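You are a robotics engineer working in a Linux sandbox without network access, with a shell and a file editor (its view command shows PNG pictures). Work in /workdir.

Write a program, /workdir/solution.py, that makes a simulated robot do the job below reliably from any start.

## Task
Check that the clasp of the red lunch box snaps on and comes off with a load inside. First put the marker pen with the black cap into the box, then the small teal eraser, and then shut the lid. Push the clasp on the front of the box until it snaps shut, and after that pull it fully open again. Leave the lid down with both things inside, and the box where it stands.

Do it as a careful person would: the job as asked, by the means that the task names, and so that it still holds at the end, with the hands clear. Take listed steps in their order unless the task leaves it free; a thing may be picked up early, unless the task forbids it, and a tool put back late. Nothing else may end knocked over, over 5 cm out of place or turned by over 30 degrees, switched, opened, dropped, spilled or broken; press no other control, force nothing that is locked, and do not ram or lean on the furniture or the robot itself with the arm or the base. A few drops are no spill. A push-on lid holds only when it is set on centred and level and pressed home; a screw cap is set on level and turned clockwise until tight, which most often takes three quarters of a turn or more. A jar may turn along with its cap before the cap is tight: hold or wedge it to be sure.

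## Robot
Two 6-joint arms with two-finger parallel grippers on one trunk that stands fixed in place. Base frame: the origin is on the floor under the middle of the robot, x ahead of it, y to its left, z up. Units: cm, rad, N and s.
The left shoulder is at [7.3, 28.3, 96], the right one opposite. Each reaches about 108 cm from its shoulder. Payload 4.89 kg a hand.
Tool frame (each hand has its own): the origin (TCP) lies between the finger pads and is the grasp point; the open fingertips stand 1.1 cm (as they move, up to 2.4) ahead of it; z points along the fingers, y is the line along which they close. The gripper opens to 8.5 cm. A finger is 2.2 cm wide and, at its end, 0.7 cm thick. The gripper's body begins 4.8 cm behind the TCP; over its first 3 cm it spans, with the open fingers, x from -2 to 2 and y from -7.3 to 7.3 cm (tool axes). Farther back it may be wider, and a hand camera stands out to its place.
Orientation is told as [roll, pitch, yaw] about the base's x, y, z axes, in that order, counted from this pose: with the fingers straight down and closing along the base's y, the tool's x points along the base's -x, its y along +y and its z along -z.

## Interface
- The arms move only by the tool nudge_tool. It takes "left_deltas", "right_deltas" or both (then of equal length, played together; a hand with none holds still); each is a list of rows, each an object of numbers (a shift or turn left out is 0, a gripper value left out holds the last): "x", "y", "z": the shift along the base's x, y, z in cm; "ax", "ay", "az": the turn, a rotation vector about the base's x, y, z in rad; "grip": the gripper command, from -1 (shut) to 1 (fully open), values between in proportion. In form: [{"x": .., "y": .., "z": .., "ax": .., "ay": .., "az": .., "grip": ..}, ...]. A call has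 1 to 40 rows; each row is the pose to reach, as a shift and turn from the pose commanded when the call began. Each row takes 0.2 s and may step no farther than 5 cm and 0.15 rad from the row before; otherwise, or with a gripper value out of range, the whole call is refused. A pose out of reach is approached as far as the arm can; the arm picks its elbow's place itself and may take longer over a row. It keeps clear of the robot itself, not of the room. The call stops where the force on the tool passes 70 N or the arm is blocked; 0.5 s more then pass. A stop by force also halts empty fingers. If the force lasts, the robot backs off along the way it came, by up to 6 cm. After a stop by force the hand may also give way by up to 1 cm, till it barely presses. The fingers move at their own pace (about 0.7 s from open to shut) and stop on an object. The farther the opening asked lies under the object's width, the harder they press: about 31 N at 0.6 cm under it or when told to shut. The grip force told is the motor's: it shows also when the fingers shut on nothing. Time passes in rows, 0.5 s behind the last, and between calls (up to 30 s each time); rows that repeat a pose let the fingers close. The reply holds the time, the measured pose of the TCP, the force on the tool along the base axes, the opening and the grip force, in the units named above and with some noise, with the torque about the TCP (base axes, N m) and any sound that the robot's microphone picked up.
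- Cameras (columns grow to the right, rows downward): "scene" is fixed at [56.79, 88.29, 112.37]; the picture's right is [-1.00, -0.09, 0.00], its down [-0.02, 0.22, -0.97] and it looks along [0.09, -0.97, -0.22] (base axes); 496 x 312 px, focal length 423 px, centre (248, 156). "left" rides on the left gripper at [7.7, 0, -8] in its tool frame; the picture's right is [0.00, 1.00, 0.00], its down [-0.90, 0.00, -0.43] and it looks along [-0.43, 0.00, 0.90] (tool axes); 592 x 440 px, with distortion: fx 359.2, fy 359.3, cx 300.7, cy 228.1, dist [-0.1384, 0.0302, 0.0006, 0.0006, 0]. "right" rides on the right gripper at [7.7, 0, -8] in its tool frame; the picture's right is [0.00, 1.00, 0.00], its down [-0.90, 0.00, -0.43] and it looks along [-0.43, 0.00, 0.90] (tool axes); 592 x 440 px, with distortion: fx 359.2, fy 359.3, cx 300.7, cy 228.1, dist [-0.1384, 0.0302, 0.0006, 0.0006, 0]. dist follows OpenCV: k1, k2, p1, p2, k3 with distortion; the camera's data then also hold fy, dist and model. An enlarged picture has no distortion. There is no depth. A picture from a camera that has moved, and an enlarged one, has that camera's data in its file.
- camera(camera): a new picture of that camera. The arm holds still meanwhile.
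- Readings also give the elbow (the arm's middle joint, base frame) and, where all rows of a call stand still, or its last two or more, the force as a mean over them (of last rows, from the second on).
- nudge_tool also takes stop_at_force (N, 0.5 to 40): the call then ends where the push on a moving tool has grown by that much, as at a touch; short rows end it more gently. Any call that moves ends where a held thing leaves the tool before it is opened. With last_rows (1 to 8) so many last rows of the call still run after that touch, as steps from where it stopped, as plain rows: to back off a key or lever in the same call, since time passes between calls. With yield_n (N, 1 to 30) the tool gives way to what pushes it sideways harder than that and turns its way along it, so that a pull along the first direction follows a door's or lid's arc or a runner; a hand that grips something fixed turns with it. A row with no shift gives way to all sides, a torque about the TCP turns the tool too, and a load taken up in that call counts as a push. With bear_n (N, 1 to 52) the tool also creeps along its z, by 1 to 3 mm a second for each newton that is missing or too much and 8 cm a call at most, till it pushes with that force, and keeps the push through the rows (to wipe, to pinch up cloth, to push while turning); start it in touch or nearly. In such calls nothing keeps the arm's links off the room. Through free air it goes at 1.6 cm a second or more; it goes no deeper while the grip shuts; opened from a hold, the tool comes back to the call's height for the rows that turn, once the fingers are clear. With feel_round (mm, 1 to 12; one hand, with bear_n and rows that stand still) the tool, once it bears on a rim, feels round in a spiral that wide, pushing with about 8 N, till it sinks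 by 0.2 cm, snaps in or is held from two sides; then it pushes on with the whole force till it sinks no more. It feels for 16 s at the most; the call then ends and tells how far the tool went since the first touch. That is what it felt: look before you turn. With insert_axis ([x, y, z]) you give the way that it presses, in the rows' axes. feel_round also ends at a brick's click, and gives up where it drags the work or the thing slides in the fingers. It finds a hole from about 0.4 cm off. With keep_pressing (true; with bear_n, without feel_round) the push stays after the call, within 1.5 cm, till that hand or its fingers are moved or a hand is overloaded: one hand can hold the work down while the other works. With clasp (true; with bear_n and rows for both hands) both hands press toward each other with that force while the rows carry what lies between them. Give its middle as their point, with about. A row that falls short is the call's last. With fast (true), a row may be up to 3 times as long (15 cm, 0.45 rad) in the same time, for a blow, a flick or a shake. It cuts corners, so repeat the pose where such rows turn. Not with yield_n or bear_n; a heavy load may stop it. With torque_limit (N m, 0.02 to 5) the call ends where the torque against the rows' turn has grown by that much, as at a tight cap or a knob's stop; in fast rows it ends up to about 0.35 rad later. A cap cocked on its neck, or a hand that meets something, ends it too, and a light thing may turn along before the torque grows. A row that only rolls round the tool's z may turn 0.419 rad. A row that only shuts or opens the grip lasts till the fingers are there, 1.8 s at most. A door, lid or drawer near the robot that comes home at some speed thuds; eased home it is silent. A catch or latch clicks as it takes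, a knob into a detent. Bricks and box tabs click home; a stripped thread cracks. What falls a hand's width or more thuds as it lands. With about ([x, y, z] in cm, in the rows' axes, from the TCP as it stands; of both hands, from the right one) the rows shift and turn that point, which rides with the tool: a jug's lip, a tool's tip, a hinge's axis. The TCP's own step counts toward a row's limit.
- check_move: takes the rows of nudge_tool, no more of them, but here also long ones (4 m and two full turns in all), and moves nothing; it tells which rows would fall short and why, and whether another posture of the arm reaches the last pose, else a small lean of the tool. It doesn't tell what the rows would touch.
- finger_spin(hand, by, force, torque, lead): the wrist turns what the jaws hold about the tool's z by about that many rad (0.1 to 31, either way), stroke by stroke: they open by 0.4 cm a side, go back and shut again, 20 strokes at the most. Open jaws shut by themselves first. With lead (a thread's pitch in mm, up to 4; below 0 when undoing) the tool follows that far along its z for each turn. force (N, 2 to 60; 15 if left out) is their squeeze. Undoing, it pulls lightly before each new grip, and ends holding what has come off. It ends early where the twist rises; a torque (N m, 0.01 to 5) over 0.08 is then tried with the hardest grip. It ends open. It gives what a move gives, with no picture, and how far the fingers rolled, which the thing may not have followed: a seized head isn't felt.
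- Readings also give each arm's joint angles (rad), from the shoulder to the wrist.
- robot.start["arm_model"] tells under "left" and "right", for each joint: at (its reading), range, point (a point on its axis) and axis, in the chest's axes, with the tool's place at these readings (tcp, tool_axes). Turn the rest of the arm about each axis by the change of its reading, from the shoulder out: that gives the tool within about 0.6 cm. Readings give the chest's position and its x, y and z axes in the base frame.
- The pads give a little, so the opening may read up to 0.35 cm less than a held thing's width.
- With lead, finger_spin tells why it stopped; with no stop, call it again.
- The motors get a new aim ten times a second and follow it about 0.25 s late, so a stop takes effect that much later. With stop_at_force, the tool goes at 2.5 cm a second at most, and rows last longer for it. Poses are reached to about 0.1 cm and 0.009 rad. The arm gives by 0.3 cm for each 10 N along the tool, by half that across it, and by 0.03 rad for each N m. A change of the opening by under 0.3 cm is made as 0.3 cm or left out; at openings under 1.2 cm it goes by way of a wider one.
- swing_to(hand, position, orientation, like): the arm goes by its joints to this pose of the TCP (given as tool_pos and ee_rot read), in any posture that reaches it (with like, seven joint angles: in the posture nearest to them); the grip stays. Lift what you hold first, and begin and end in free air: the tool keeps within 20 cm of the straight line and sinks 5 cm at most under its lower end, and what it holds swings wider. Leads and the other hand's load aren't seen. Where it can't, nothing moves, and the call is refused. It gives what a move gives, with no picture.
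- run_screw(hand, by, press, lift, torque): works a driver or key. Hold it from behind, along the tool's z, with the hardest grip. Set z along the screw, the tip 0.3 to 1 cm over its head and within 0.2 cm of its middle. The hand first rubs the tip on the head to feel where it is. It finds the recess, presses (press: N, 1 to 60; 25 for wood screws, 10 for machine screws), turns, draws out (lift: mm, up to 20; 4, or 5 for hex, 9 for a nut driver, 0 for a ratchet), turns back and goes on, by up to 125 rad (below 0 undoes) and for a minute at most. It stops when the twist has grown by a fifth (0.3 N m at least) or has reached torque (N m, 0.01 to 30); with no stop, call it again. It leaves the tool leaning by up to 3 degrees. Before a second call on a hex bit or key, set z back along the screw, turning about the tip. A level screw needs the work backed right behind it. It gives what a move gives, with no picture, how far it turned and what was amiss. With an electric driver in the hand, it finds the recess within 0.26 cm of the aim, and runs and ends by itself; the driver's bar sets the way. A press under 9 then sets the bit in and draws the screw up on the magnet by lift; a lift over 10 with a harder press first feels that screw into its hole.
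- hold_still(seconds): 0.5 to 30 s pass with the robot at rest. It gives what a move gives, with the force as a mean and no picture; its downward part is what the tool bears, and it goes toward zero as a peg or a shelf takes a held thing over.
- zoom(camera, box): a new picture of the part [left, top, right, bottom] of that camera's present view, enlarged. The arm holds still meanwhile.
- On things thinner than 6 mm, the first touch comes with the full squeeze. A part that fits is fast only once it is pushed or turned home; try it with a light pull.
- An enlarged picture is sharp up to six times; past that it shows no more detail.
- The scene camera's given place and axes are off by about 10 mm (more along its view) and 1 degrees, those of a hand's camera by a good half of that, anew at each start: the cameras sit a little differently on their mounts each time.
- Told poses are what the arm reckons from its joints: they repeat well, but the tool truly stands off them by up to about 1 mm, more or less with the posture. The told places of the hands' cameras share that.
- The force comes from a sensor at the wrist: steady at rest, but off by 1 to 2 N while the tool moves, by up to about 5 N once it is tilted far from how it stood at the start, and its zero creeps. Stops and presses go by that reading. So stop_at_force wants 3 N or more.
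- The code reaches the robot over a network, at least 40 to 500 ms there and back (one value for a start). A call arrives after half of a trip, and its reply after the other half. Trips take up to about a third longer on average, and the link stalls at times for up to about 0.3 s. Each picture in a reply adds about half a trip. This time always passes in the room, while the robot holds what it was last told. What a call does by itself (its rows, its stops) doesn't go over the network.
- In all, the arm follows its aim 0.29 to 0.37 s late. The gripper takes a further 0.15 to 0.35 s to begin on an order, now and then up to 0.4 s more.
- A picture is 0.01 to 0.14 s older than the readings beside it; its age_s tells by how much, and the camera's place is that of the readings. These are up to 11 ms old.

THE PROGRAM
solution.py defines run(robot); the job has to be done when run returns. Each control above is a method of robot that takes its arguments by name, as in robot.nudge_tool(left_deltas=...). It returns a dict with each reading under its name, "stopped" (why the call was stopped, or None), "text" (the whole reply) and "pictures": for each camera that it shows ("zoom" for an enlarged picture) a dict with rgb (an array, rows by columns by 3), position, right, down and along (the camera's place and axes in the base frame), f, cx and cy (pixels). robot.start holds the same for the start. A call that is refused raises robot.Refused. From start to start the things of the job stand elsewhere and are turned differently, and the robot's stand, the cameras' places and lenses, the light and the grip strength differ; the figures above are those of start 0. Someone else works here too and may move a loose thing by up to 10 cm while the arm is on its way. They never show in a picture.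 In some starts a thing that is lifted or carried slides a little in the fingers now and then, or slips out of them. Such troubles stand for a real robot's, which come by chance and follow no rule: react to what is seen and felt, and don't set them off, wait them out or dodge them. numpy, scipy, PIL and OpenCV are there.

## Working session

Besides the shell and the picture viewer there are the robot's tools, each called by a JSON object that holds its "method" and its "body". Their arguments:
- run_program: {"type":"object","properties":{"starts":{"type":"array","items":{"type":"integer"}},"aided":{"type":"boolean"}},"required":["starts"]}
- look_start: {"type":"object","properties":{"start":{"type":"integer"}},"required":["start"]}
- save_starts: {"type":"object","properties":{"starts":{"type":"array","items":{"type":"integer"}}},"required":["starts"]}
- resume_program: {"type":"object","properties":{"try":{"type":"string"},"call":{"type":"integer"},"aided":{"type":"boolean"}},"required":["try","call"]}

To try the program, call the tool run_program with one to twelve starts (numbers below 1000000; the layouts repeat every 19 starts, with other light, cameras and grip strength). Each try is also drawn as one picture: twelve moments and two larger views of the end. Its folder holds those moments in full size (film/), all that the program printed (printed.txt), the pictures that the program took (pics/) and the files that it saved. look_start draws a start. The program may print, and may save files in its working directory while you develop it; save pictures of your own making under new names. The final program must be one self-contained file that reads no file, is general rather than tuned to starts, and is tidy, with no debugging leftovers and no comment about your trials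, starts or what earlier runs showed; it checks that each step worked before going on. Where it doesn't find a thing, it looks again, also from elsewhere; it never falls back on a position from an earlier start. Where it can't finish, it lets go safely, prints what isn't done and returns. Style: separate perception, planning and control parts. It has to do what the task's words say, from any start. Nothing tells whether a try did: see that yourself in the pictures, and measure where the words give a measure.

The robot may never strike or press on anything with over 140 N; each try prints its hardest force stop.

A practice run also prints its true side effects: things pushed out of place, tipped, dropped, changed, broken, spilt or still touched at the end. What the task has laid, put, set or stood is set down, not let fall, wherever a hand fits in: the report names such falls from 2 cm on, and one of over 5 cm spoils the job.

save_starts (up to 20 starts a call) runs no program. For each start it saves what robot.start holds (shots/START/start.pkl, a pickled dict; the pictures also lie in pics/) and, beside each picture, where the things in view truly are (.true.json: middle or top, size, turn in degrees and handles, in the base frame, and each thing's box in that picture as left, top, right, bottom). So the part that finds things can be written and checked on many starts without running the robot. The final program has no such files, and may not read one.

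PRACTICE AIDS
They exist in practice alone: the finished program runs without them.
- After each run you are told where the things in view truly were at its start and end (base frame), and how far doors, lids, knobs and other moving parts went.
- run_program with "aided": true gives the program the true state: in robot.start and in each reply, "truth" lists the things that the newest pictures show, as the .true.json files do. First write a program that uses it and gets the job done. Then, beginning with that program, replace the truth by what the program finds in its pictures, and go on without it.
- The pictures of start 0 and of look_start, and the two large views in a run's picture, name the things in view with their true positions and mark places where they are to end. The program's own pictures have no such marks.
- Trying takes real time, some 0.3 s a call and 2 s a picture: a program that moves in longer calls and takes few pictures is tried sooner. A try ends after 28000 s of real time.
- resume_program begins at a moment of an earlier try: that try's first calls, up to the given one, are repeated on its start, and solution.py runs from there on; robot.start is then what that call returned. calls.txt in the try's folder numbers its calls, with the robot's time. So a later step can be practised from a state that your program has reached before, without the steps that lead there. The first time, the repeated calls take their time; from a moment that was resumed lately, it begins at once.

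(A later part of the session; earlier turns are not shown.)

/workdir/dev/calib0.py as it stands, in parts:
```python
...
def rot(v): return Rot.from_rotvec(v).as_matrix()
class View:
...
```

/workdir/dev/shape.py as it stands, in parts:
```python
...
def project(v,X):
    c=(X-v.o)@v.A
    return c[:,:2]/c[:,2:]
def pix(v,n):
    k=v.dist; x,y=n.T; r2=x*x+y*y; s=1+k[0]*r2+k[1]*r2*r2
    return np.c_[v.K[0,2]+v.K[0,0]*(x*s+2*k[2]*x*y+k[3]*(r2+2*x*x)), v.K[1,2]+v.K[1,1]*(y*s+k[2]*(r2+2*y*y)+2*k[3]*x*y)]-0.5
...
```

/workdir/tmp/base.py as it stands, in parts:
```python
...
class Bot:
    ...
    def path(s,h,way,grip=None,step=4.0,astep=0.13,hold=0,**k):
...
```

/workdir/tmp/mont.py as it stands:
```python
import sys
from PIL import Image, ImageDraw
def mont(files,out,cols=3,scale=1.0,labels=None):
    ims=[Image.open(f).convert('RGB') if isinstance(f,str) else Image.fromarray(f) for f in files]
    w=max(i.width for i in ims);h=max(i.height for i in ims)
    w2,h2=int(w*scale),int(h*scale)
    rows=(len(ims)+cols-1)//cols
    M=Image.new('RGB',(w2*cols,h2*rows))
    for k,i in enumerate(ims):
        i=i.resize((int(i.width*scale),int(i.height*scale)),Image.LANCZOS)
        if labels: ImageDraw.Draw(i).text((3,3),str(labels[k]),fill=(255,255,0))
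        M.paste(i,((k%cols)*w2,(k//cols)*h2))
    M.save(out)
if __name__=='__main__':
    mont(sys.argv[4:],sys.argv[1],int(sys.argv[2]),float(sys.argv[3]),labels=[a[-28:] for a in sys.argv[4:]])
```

View /workdir/tmp/a.png

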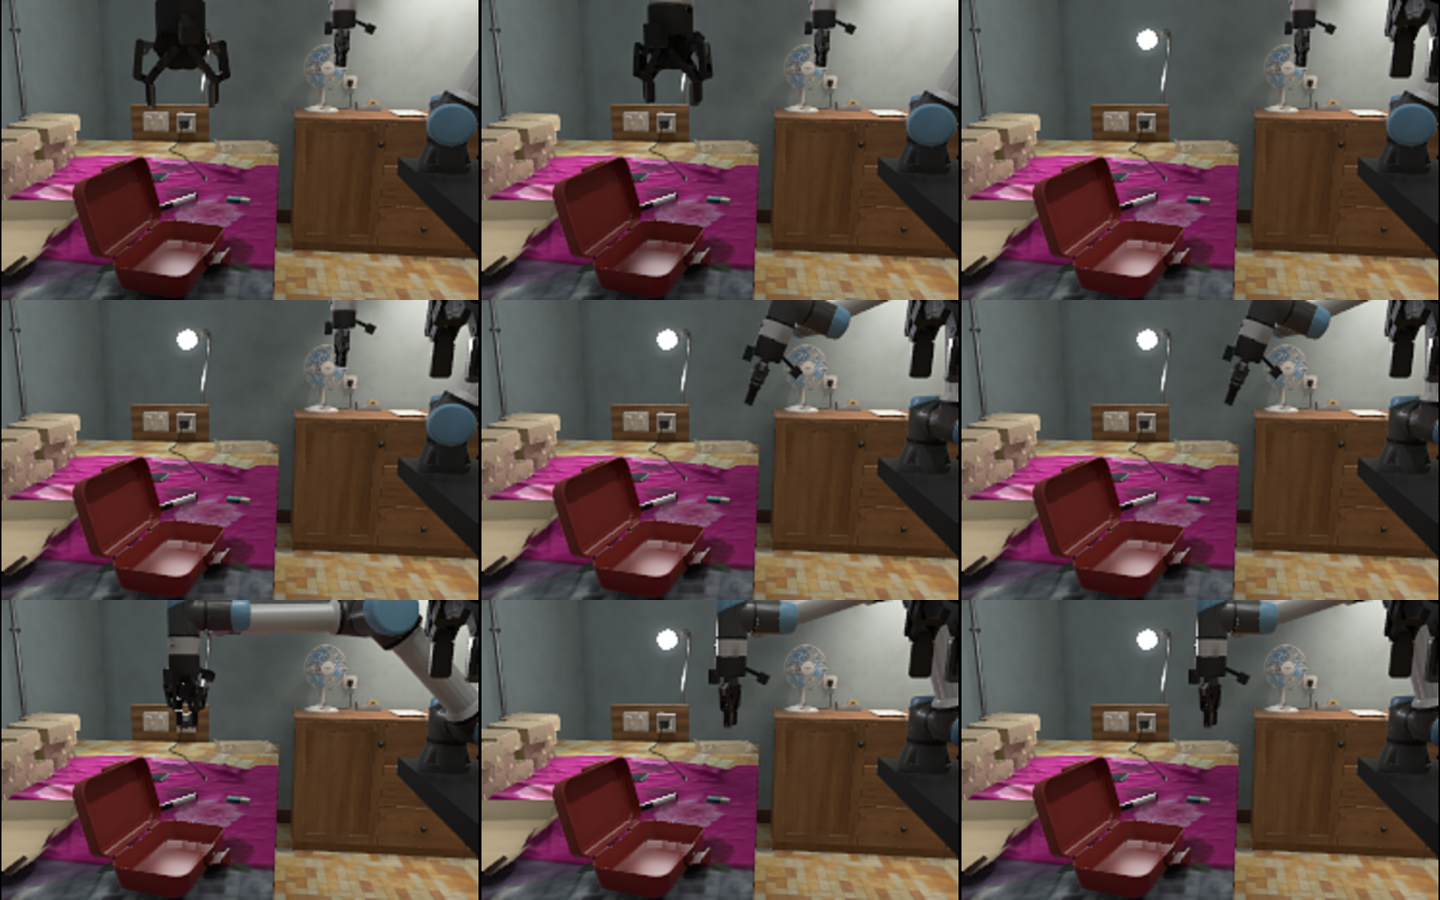

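```bash
cd /workdir && python - <<'E'
import pickle,glob,numpy as np
from scipy.spatial.transform import Rotation as Rot
R0=np.diag([-1.,1.,-1.])
p=pickle.load(open('runs/008_start0/box.pkl','rb')); print(p['read'])
for s in range(0,19,2):
  S=pickle.load(open(f'shots/{s}/start.pkl','rb'))
  for h in('left','right'):
    R=Rot.from_euler('xyz',S[h+'_ee_rot']).as_matrix()@R0; c=S['pictures'][h]
    print(s,h,np.round(R.T@(c['position']-np.array(S[h+'_tool_pos'])),1),np.round(R.T@c['along'],2),c['f'],c['rgb'].shape,end=' | ')
  print()
# add tool readings to the saved views
for d in glob.glob('runs/008_start*'):
    S=pickle.load(open(d+'/start.pkl','rb'))
    for f in glob.glob(d+'/*.pkl'):
        if f.endswith('start.pkl'): continue
        h='left' if ('left' in f or 'box' in f) else 'right'
        p=pickle.load(open(f,'rb')); c=S['pictures'][h]
        R=Rot.from_euler('xyz',S[h+'_ee_rot']).as_matrix()@R0
        A0=np.column_stack([c['right'],c['down'],c['along']]); A=np.column_stack([p['right'],p['down'],p['along']])
        Q=A@A0.T
        p['read'].update({h+'_tool_pos':p['position']+Q@(np.array(S[h+'_tool_pos'])-c['position']),h+'_ee_rot':Rot.from_matrix(Q@R@R0).as_euler('xyz'),h+'_grip_width':4.4 if f[-7:-4] in('mar','era') else 8.5})
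        p['hand']=h
        pickle.dump(p,open(f,'wb'))
E
time python dev/shape.py
```

```text
{'stopped': None, 'text': 'taken', 'taken': ''}
0 left [ 7.7 -0.1 -8. ] [-0.43  0.    0.9 ] 359.2 (440, 592, 3) | 0 right [ 7.7  0.  -8. ] [-0.43  0.    0.9 ] 359.2 (440, 592, 3) | 
2 left [ 7.8 -0.1 -8.1] [-0.43  0.    0.9 ] 359.2 (440, 592, 3) | 2 right [ 7.7  0.  -8. ] [-0.43  0.    0.9 ] 359.2 (440, 592, 3) | 
4 left [ 7.7  0.1 -8. ] [-0.43 -0.    0.9 ] 359.2 (440, 592, 3) | 4 right [ 7.7  0.  -8. ] [-0.43 -0.    0.9 ] 359.2 (440, 592, 3) | 
6 left [ 7.8 -0.  -8. ] [-0.43  0.    0.9 ] 359.2 (440, 592, 3) | 6 right [ 7.7  0.  -8. ] [-0.43  0.    0.9 ] 359.2 (440, 592, 3) | 
8 left [ 7.7 -0.1 -8. ] [-0.43  0.    0.9 ] 359.2 (440, 592, 3) | 8 right [ 7.7 -0.  -8. ] [-0.43  0.    0.9 ] 359.2 (440, 592, 3) | 
10 left [ 7.8  0.1 -8. ] [-0.43 -0.    0.9 ] 359.2 (440, 592, 3) | 10 right [ 7.7 -0.  -8. ] [-0.43 -0.    0.9 ] 359.2 (440, 592, 3) | 
12 left [ 7.6  0.1 -8. ] [-0.43 -0.    0.9 ] 359.2 (440, 592, 3) | 12 right [ 7.7 -0.  -8. ] [-0.43 -0.    0.9 ] 359.2 (440, 592, 3) | 
14 left [ 7.8  0.  -8. ] [-0.43  0.    0.9 ] 359.2 (440, 592, 3) | 14 right [ 7.7  0.  -8. ] [-0.43  0.    0.9 ] 359.2 (440, 592, 3) | 
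16 left [ 7.8  0.  -8. ] [-0.43  0.    0.9 ] 359.2 (440, 592, 3) | 16 right [ 7.7 -0.  -8. ] [-0.43  0.    0.9 ] 359.2 (440, 592, 3) | 
18 left [ 7.7  0.1 -8. ] [-0.43 -0.    0.9 ] 359.2 (440, 592, 3) | 18 right [ 7.8  0.  -7.9] [-0.43 -0.    0.9 ] 359.2 (440, 592, 3) | 
0.621671199798584 0.7657409370362519 {'hu': 6.9, 'hv': 10.47, 'r': 2.4, 'zb': 4.23, 't1': 0.77, 'z1': 0.49, 't0': 1.4, 'lt1': 0.31, 'lz1': 6.91, 'lt2': 0.57, 'lz2': 7.04, 'lz0': 4.59, 'lip': 7.39, 'cw': 2.14, 'cout': 7.87, 'ctop': 5.82, 'tab': 8.27}
0.6182940602302551 0.7733276824185915 {'hu': 6.9, 'hv': 10.48, 'r': 2.41, 'zb': 4.23, 't1': 0.84, 'z1': 0.37, 't0': 1.4, 'lt1': 0.29, 'lz1': 6.85, 'lt2': 0.76, 'lz2': 7.14, 'lz0': 4.59, 'lip': 7.39, 'cw': 2.14, 'cout': 7.86, 'ctop': 5.82, 'tab': 8.26}
0.6144968271255493 0.7727625909444091 {'hu': 6.9, 'hv': 10.47, 'r': 2.41, 'zb': 4.23, 't1': 0.84, 'z1': 0.37, 't0': 1.4, 'lt1': 0.29, 'lz1': 6.85, 'lt2': 0.76, 'lz2': 7.14, 'lz0': 4.59, 'lip': 7.39, 'cw': 2.14, 'cout': 7.86, 'ctop': 5.82, 'tab': 8.26}
0.6156415641307831 0.7730611668314734 {'hu': 6.9, 'hv': 10.47, 'r': 2.41, 'zb': 4.23, 't1': 0.84, 'z1': 0.37, 't0': 1.4, 'lt1': 0.29, 'lz1': 6.85, 'lt2': 0.76, 'lz2': 7.14, 'lz0': 4.59, 'lip': 7.39, 'cw': 2.14, 'cout': 7.86, 'ctop': 5.82, 'tab': 8.26}
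[[ 0.009 -0.056  0.194]
 [ 0.075  0.148 -0.21 ]
 [-0.09   0.024  0.247]
 [-0.154  0.093  0.41 ]
 [-0.113  0.095  0.263]
 [ 0.077  0.022 -0.291]
 [-0.207 -0.026  0.089]
 [-0.032  0.122 -0.174]
 [-0.021  0.109 -0.336]
 [-0.132  0.066 -0.015]
 [ 0.061 -0.073  0.128]
 [-0.163 -0.196  0.282]]
real	0m24.971s
user	0m26.194s
sys	0m0.442s
```

View /workdir/tmp/a.png

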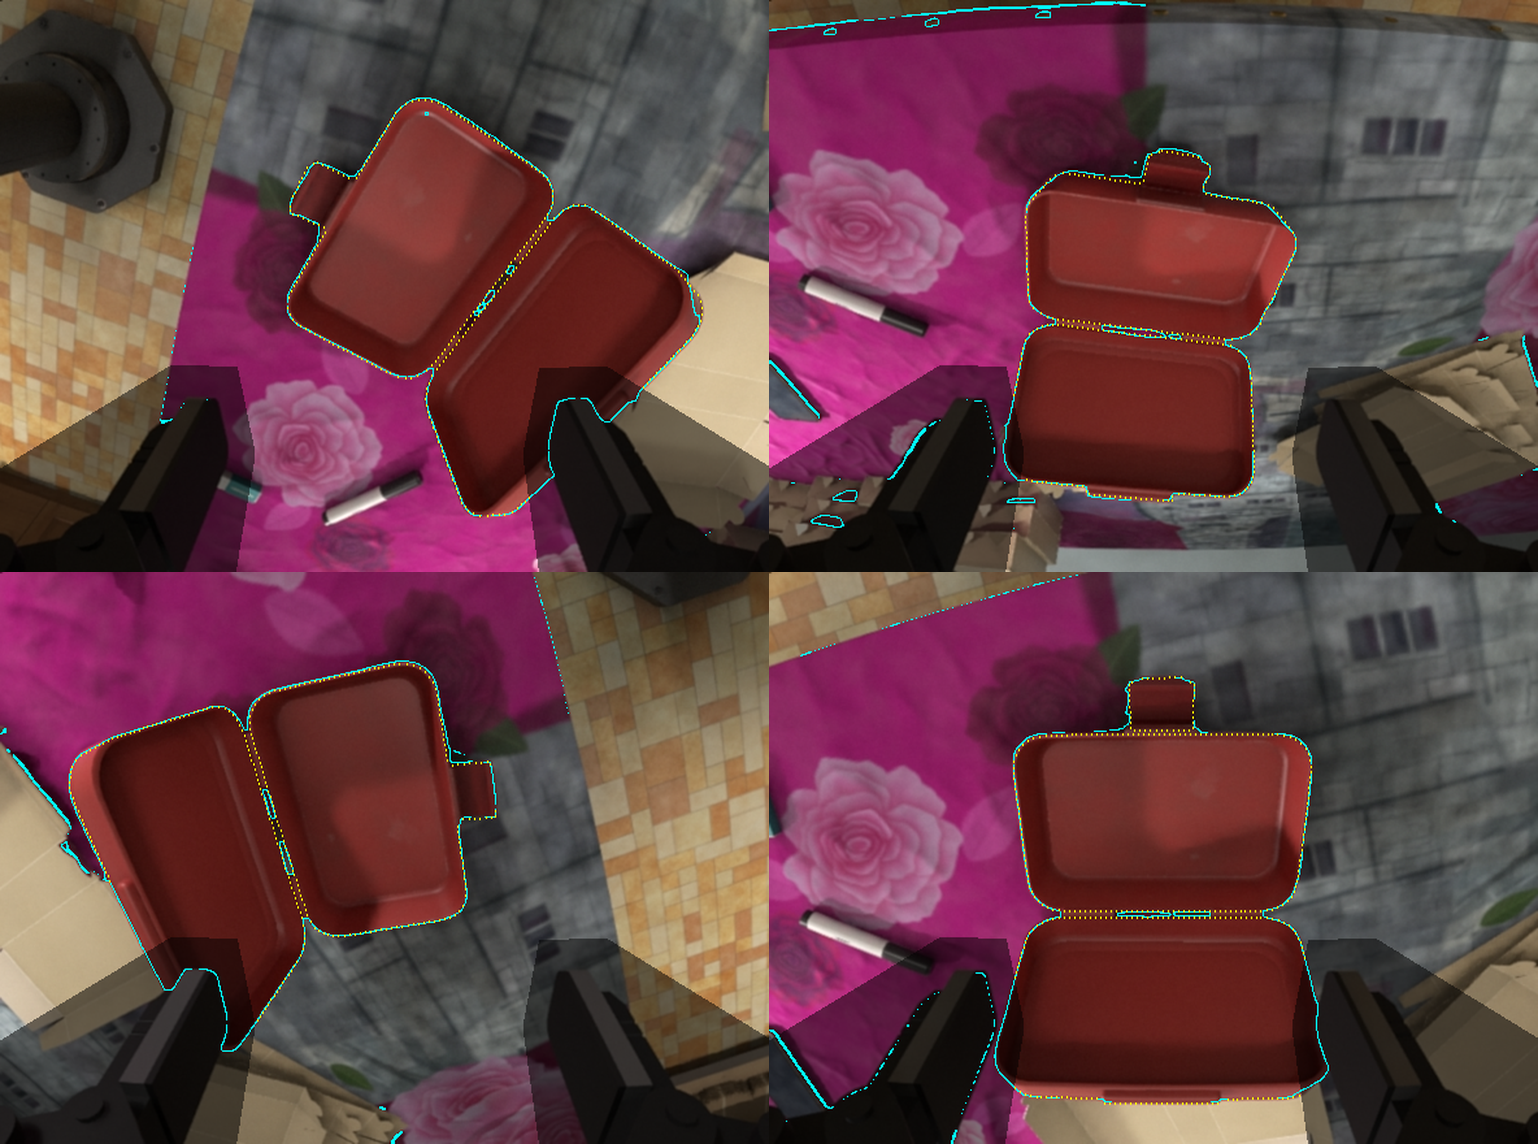

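```bash
cd /workdir && cat > dev/items0.py <<'E'
import sys; sys.path.insert(0,'dev')
from shape import *
mounts=pickle.load(open('dev/mounts.pkl','rb')); ims=[]
for name,n,L in (('marker pen','mar',8.5),('eraser','era',8.5)):
  for d in sorted(glob.glob('runs/008_start*')):
    for f in (n,'c_right1'):
        try: p=pickle.load(open(f'{d}/{f}.pkl','rb'))
        except FileNotFoundError: ims.append(np.zeros((100,340,3),np.uint8)); continue
        T={t['name']:t for t in pickle.load(open(d+'/start.pkl','rb'))['truth']}[name]
        v=View(p,mounts[d,'right'][:6]); a=np.radians(T['yaw'])
        u,w=np.meshgrid(np.arange(-L,L,.05),np.arange(-2.5,2.5,.05))
        X=np.c_[u.ravel(),w.ravel(),0*u.ravel()]@rot([0,0,a]).T+T['centre']+[0,0,mounts[d,'right'][6]-76]
        q=pix(v,project(v,X)).astype(np.float32).reshape(*u.shape,2)
        im=cv2.remap(v.rgb,q[...,0],q[...,1],cv2.INTER_LINEAR); im[50,::4]=(255,255,0); im[::4,10::20]=(0,255,0); im[::2,170]=(255,255,0)
        ims.append(im)
mont(ims,'tmp/a.png',4,1.0)
E
python dev/items0.py
```

```text
(no output)
```

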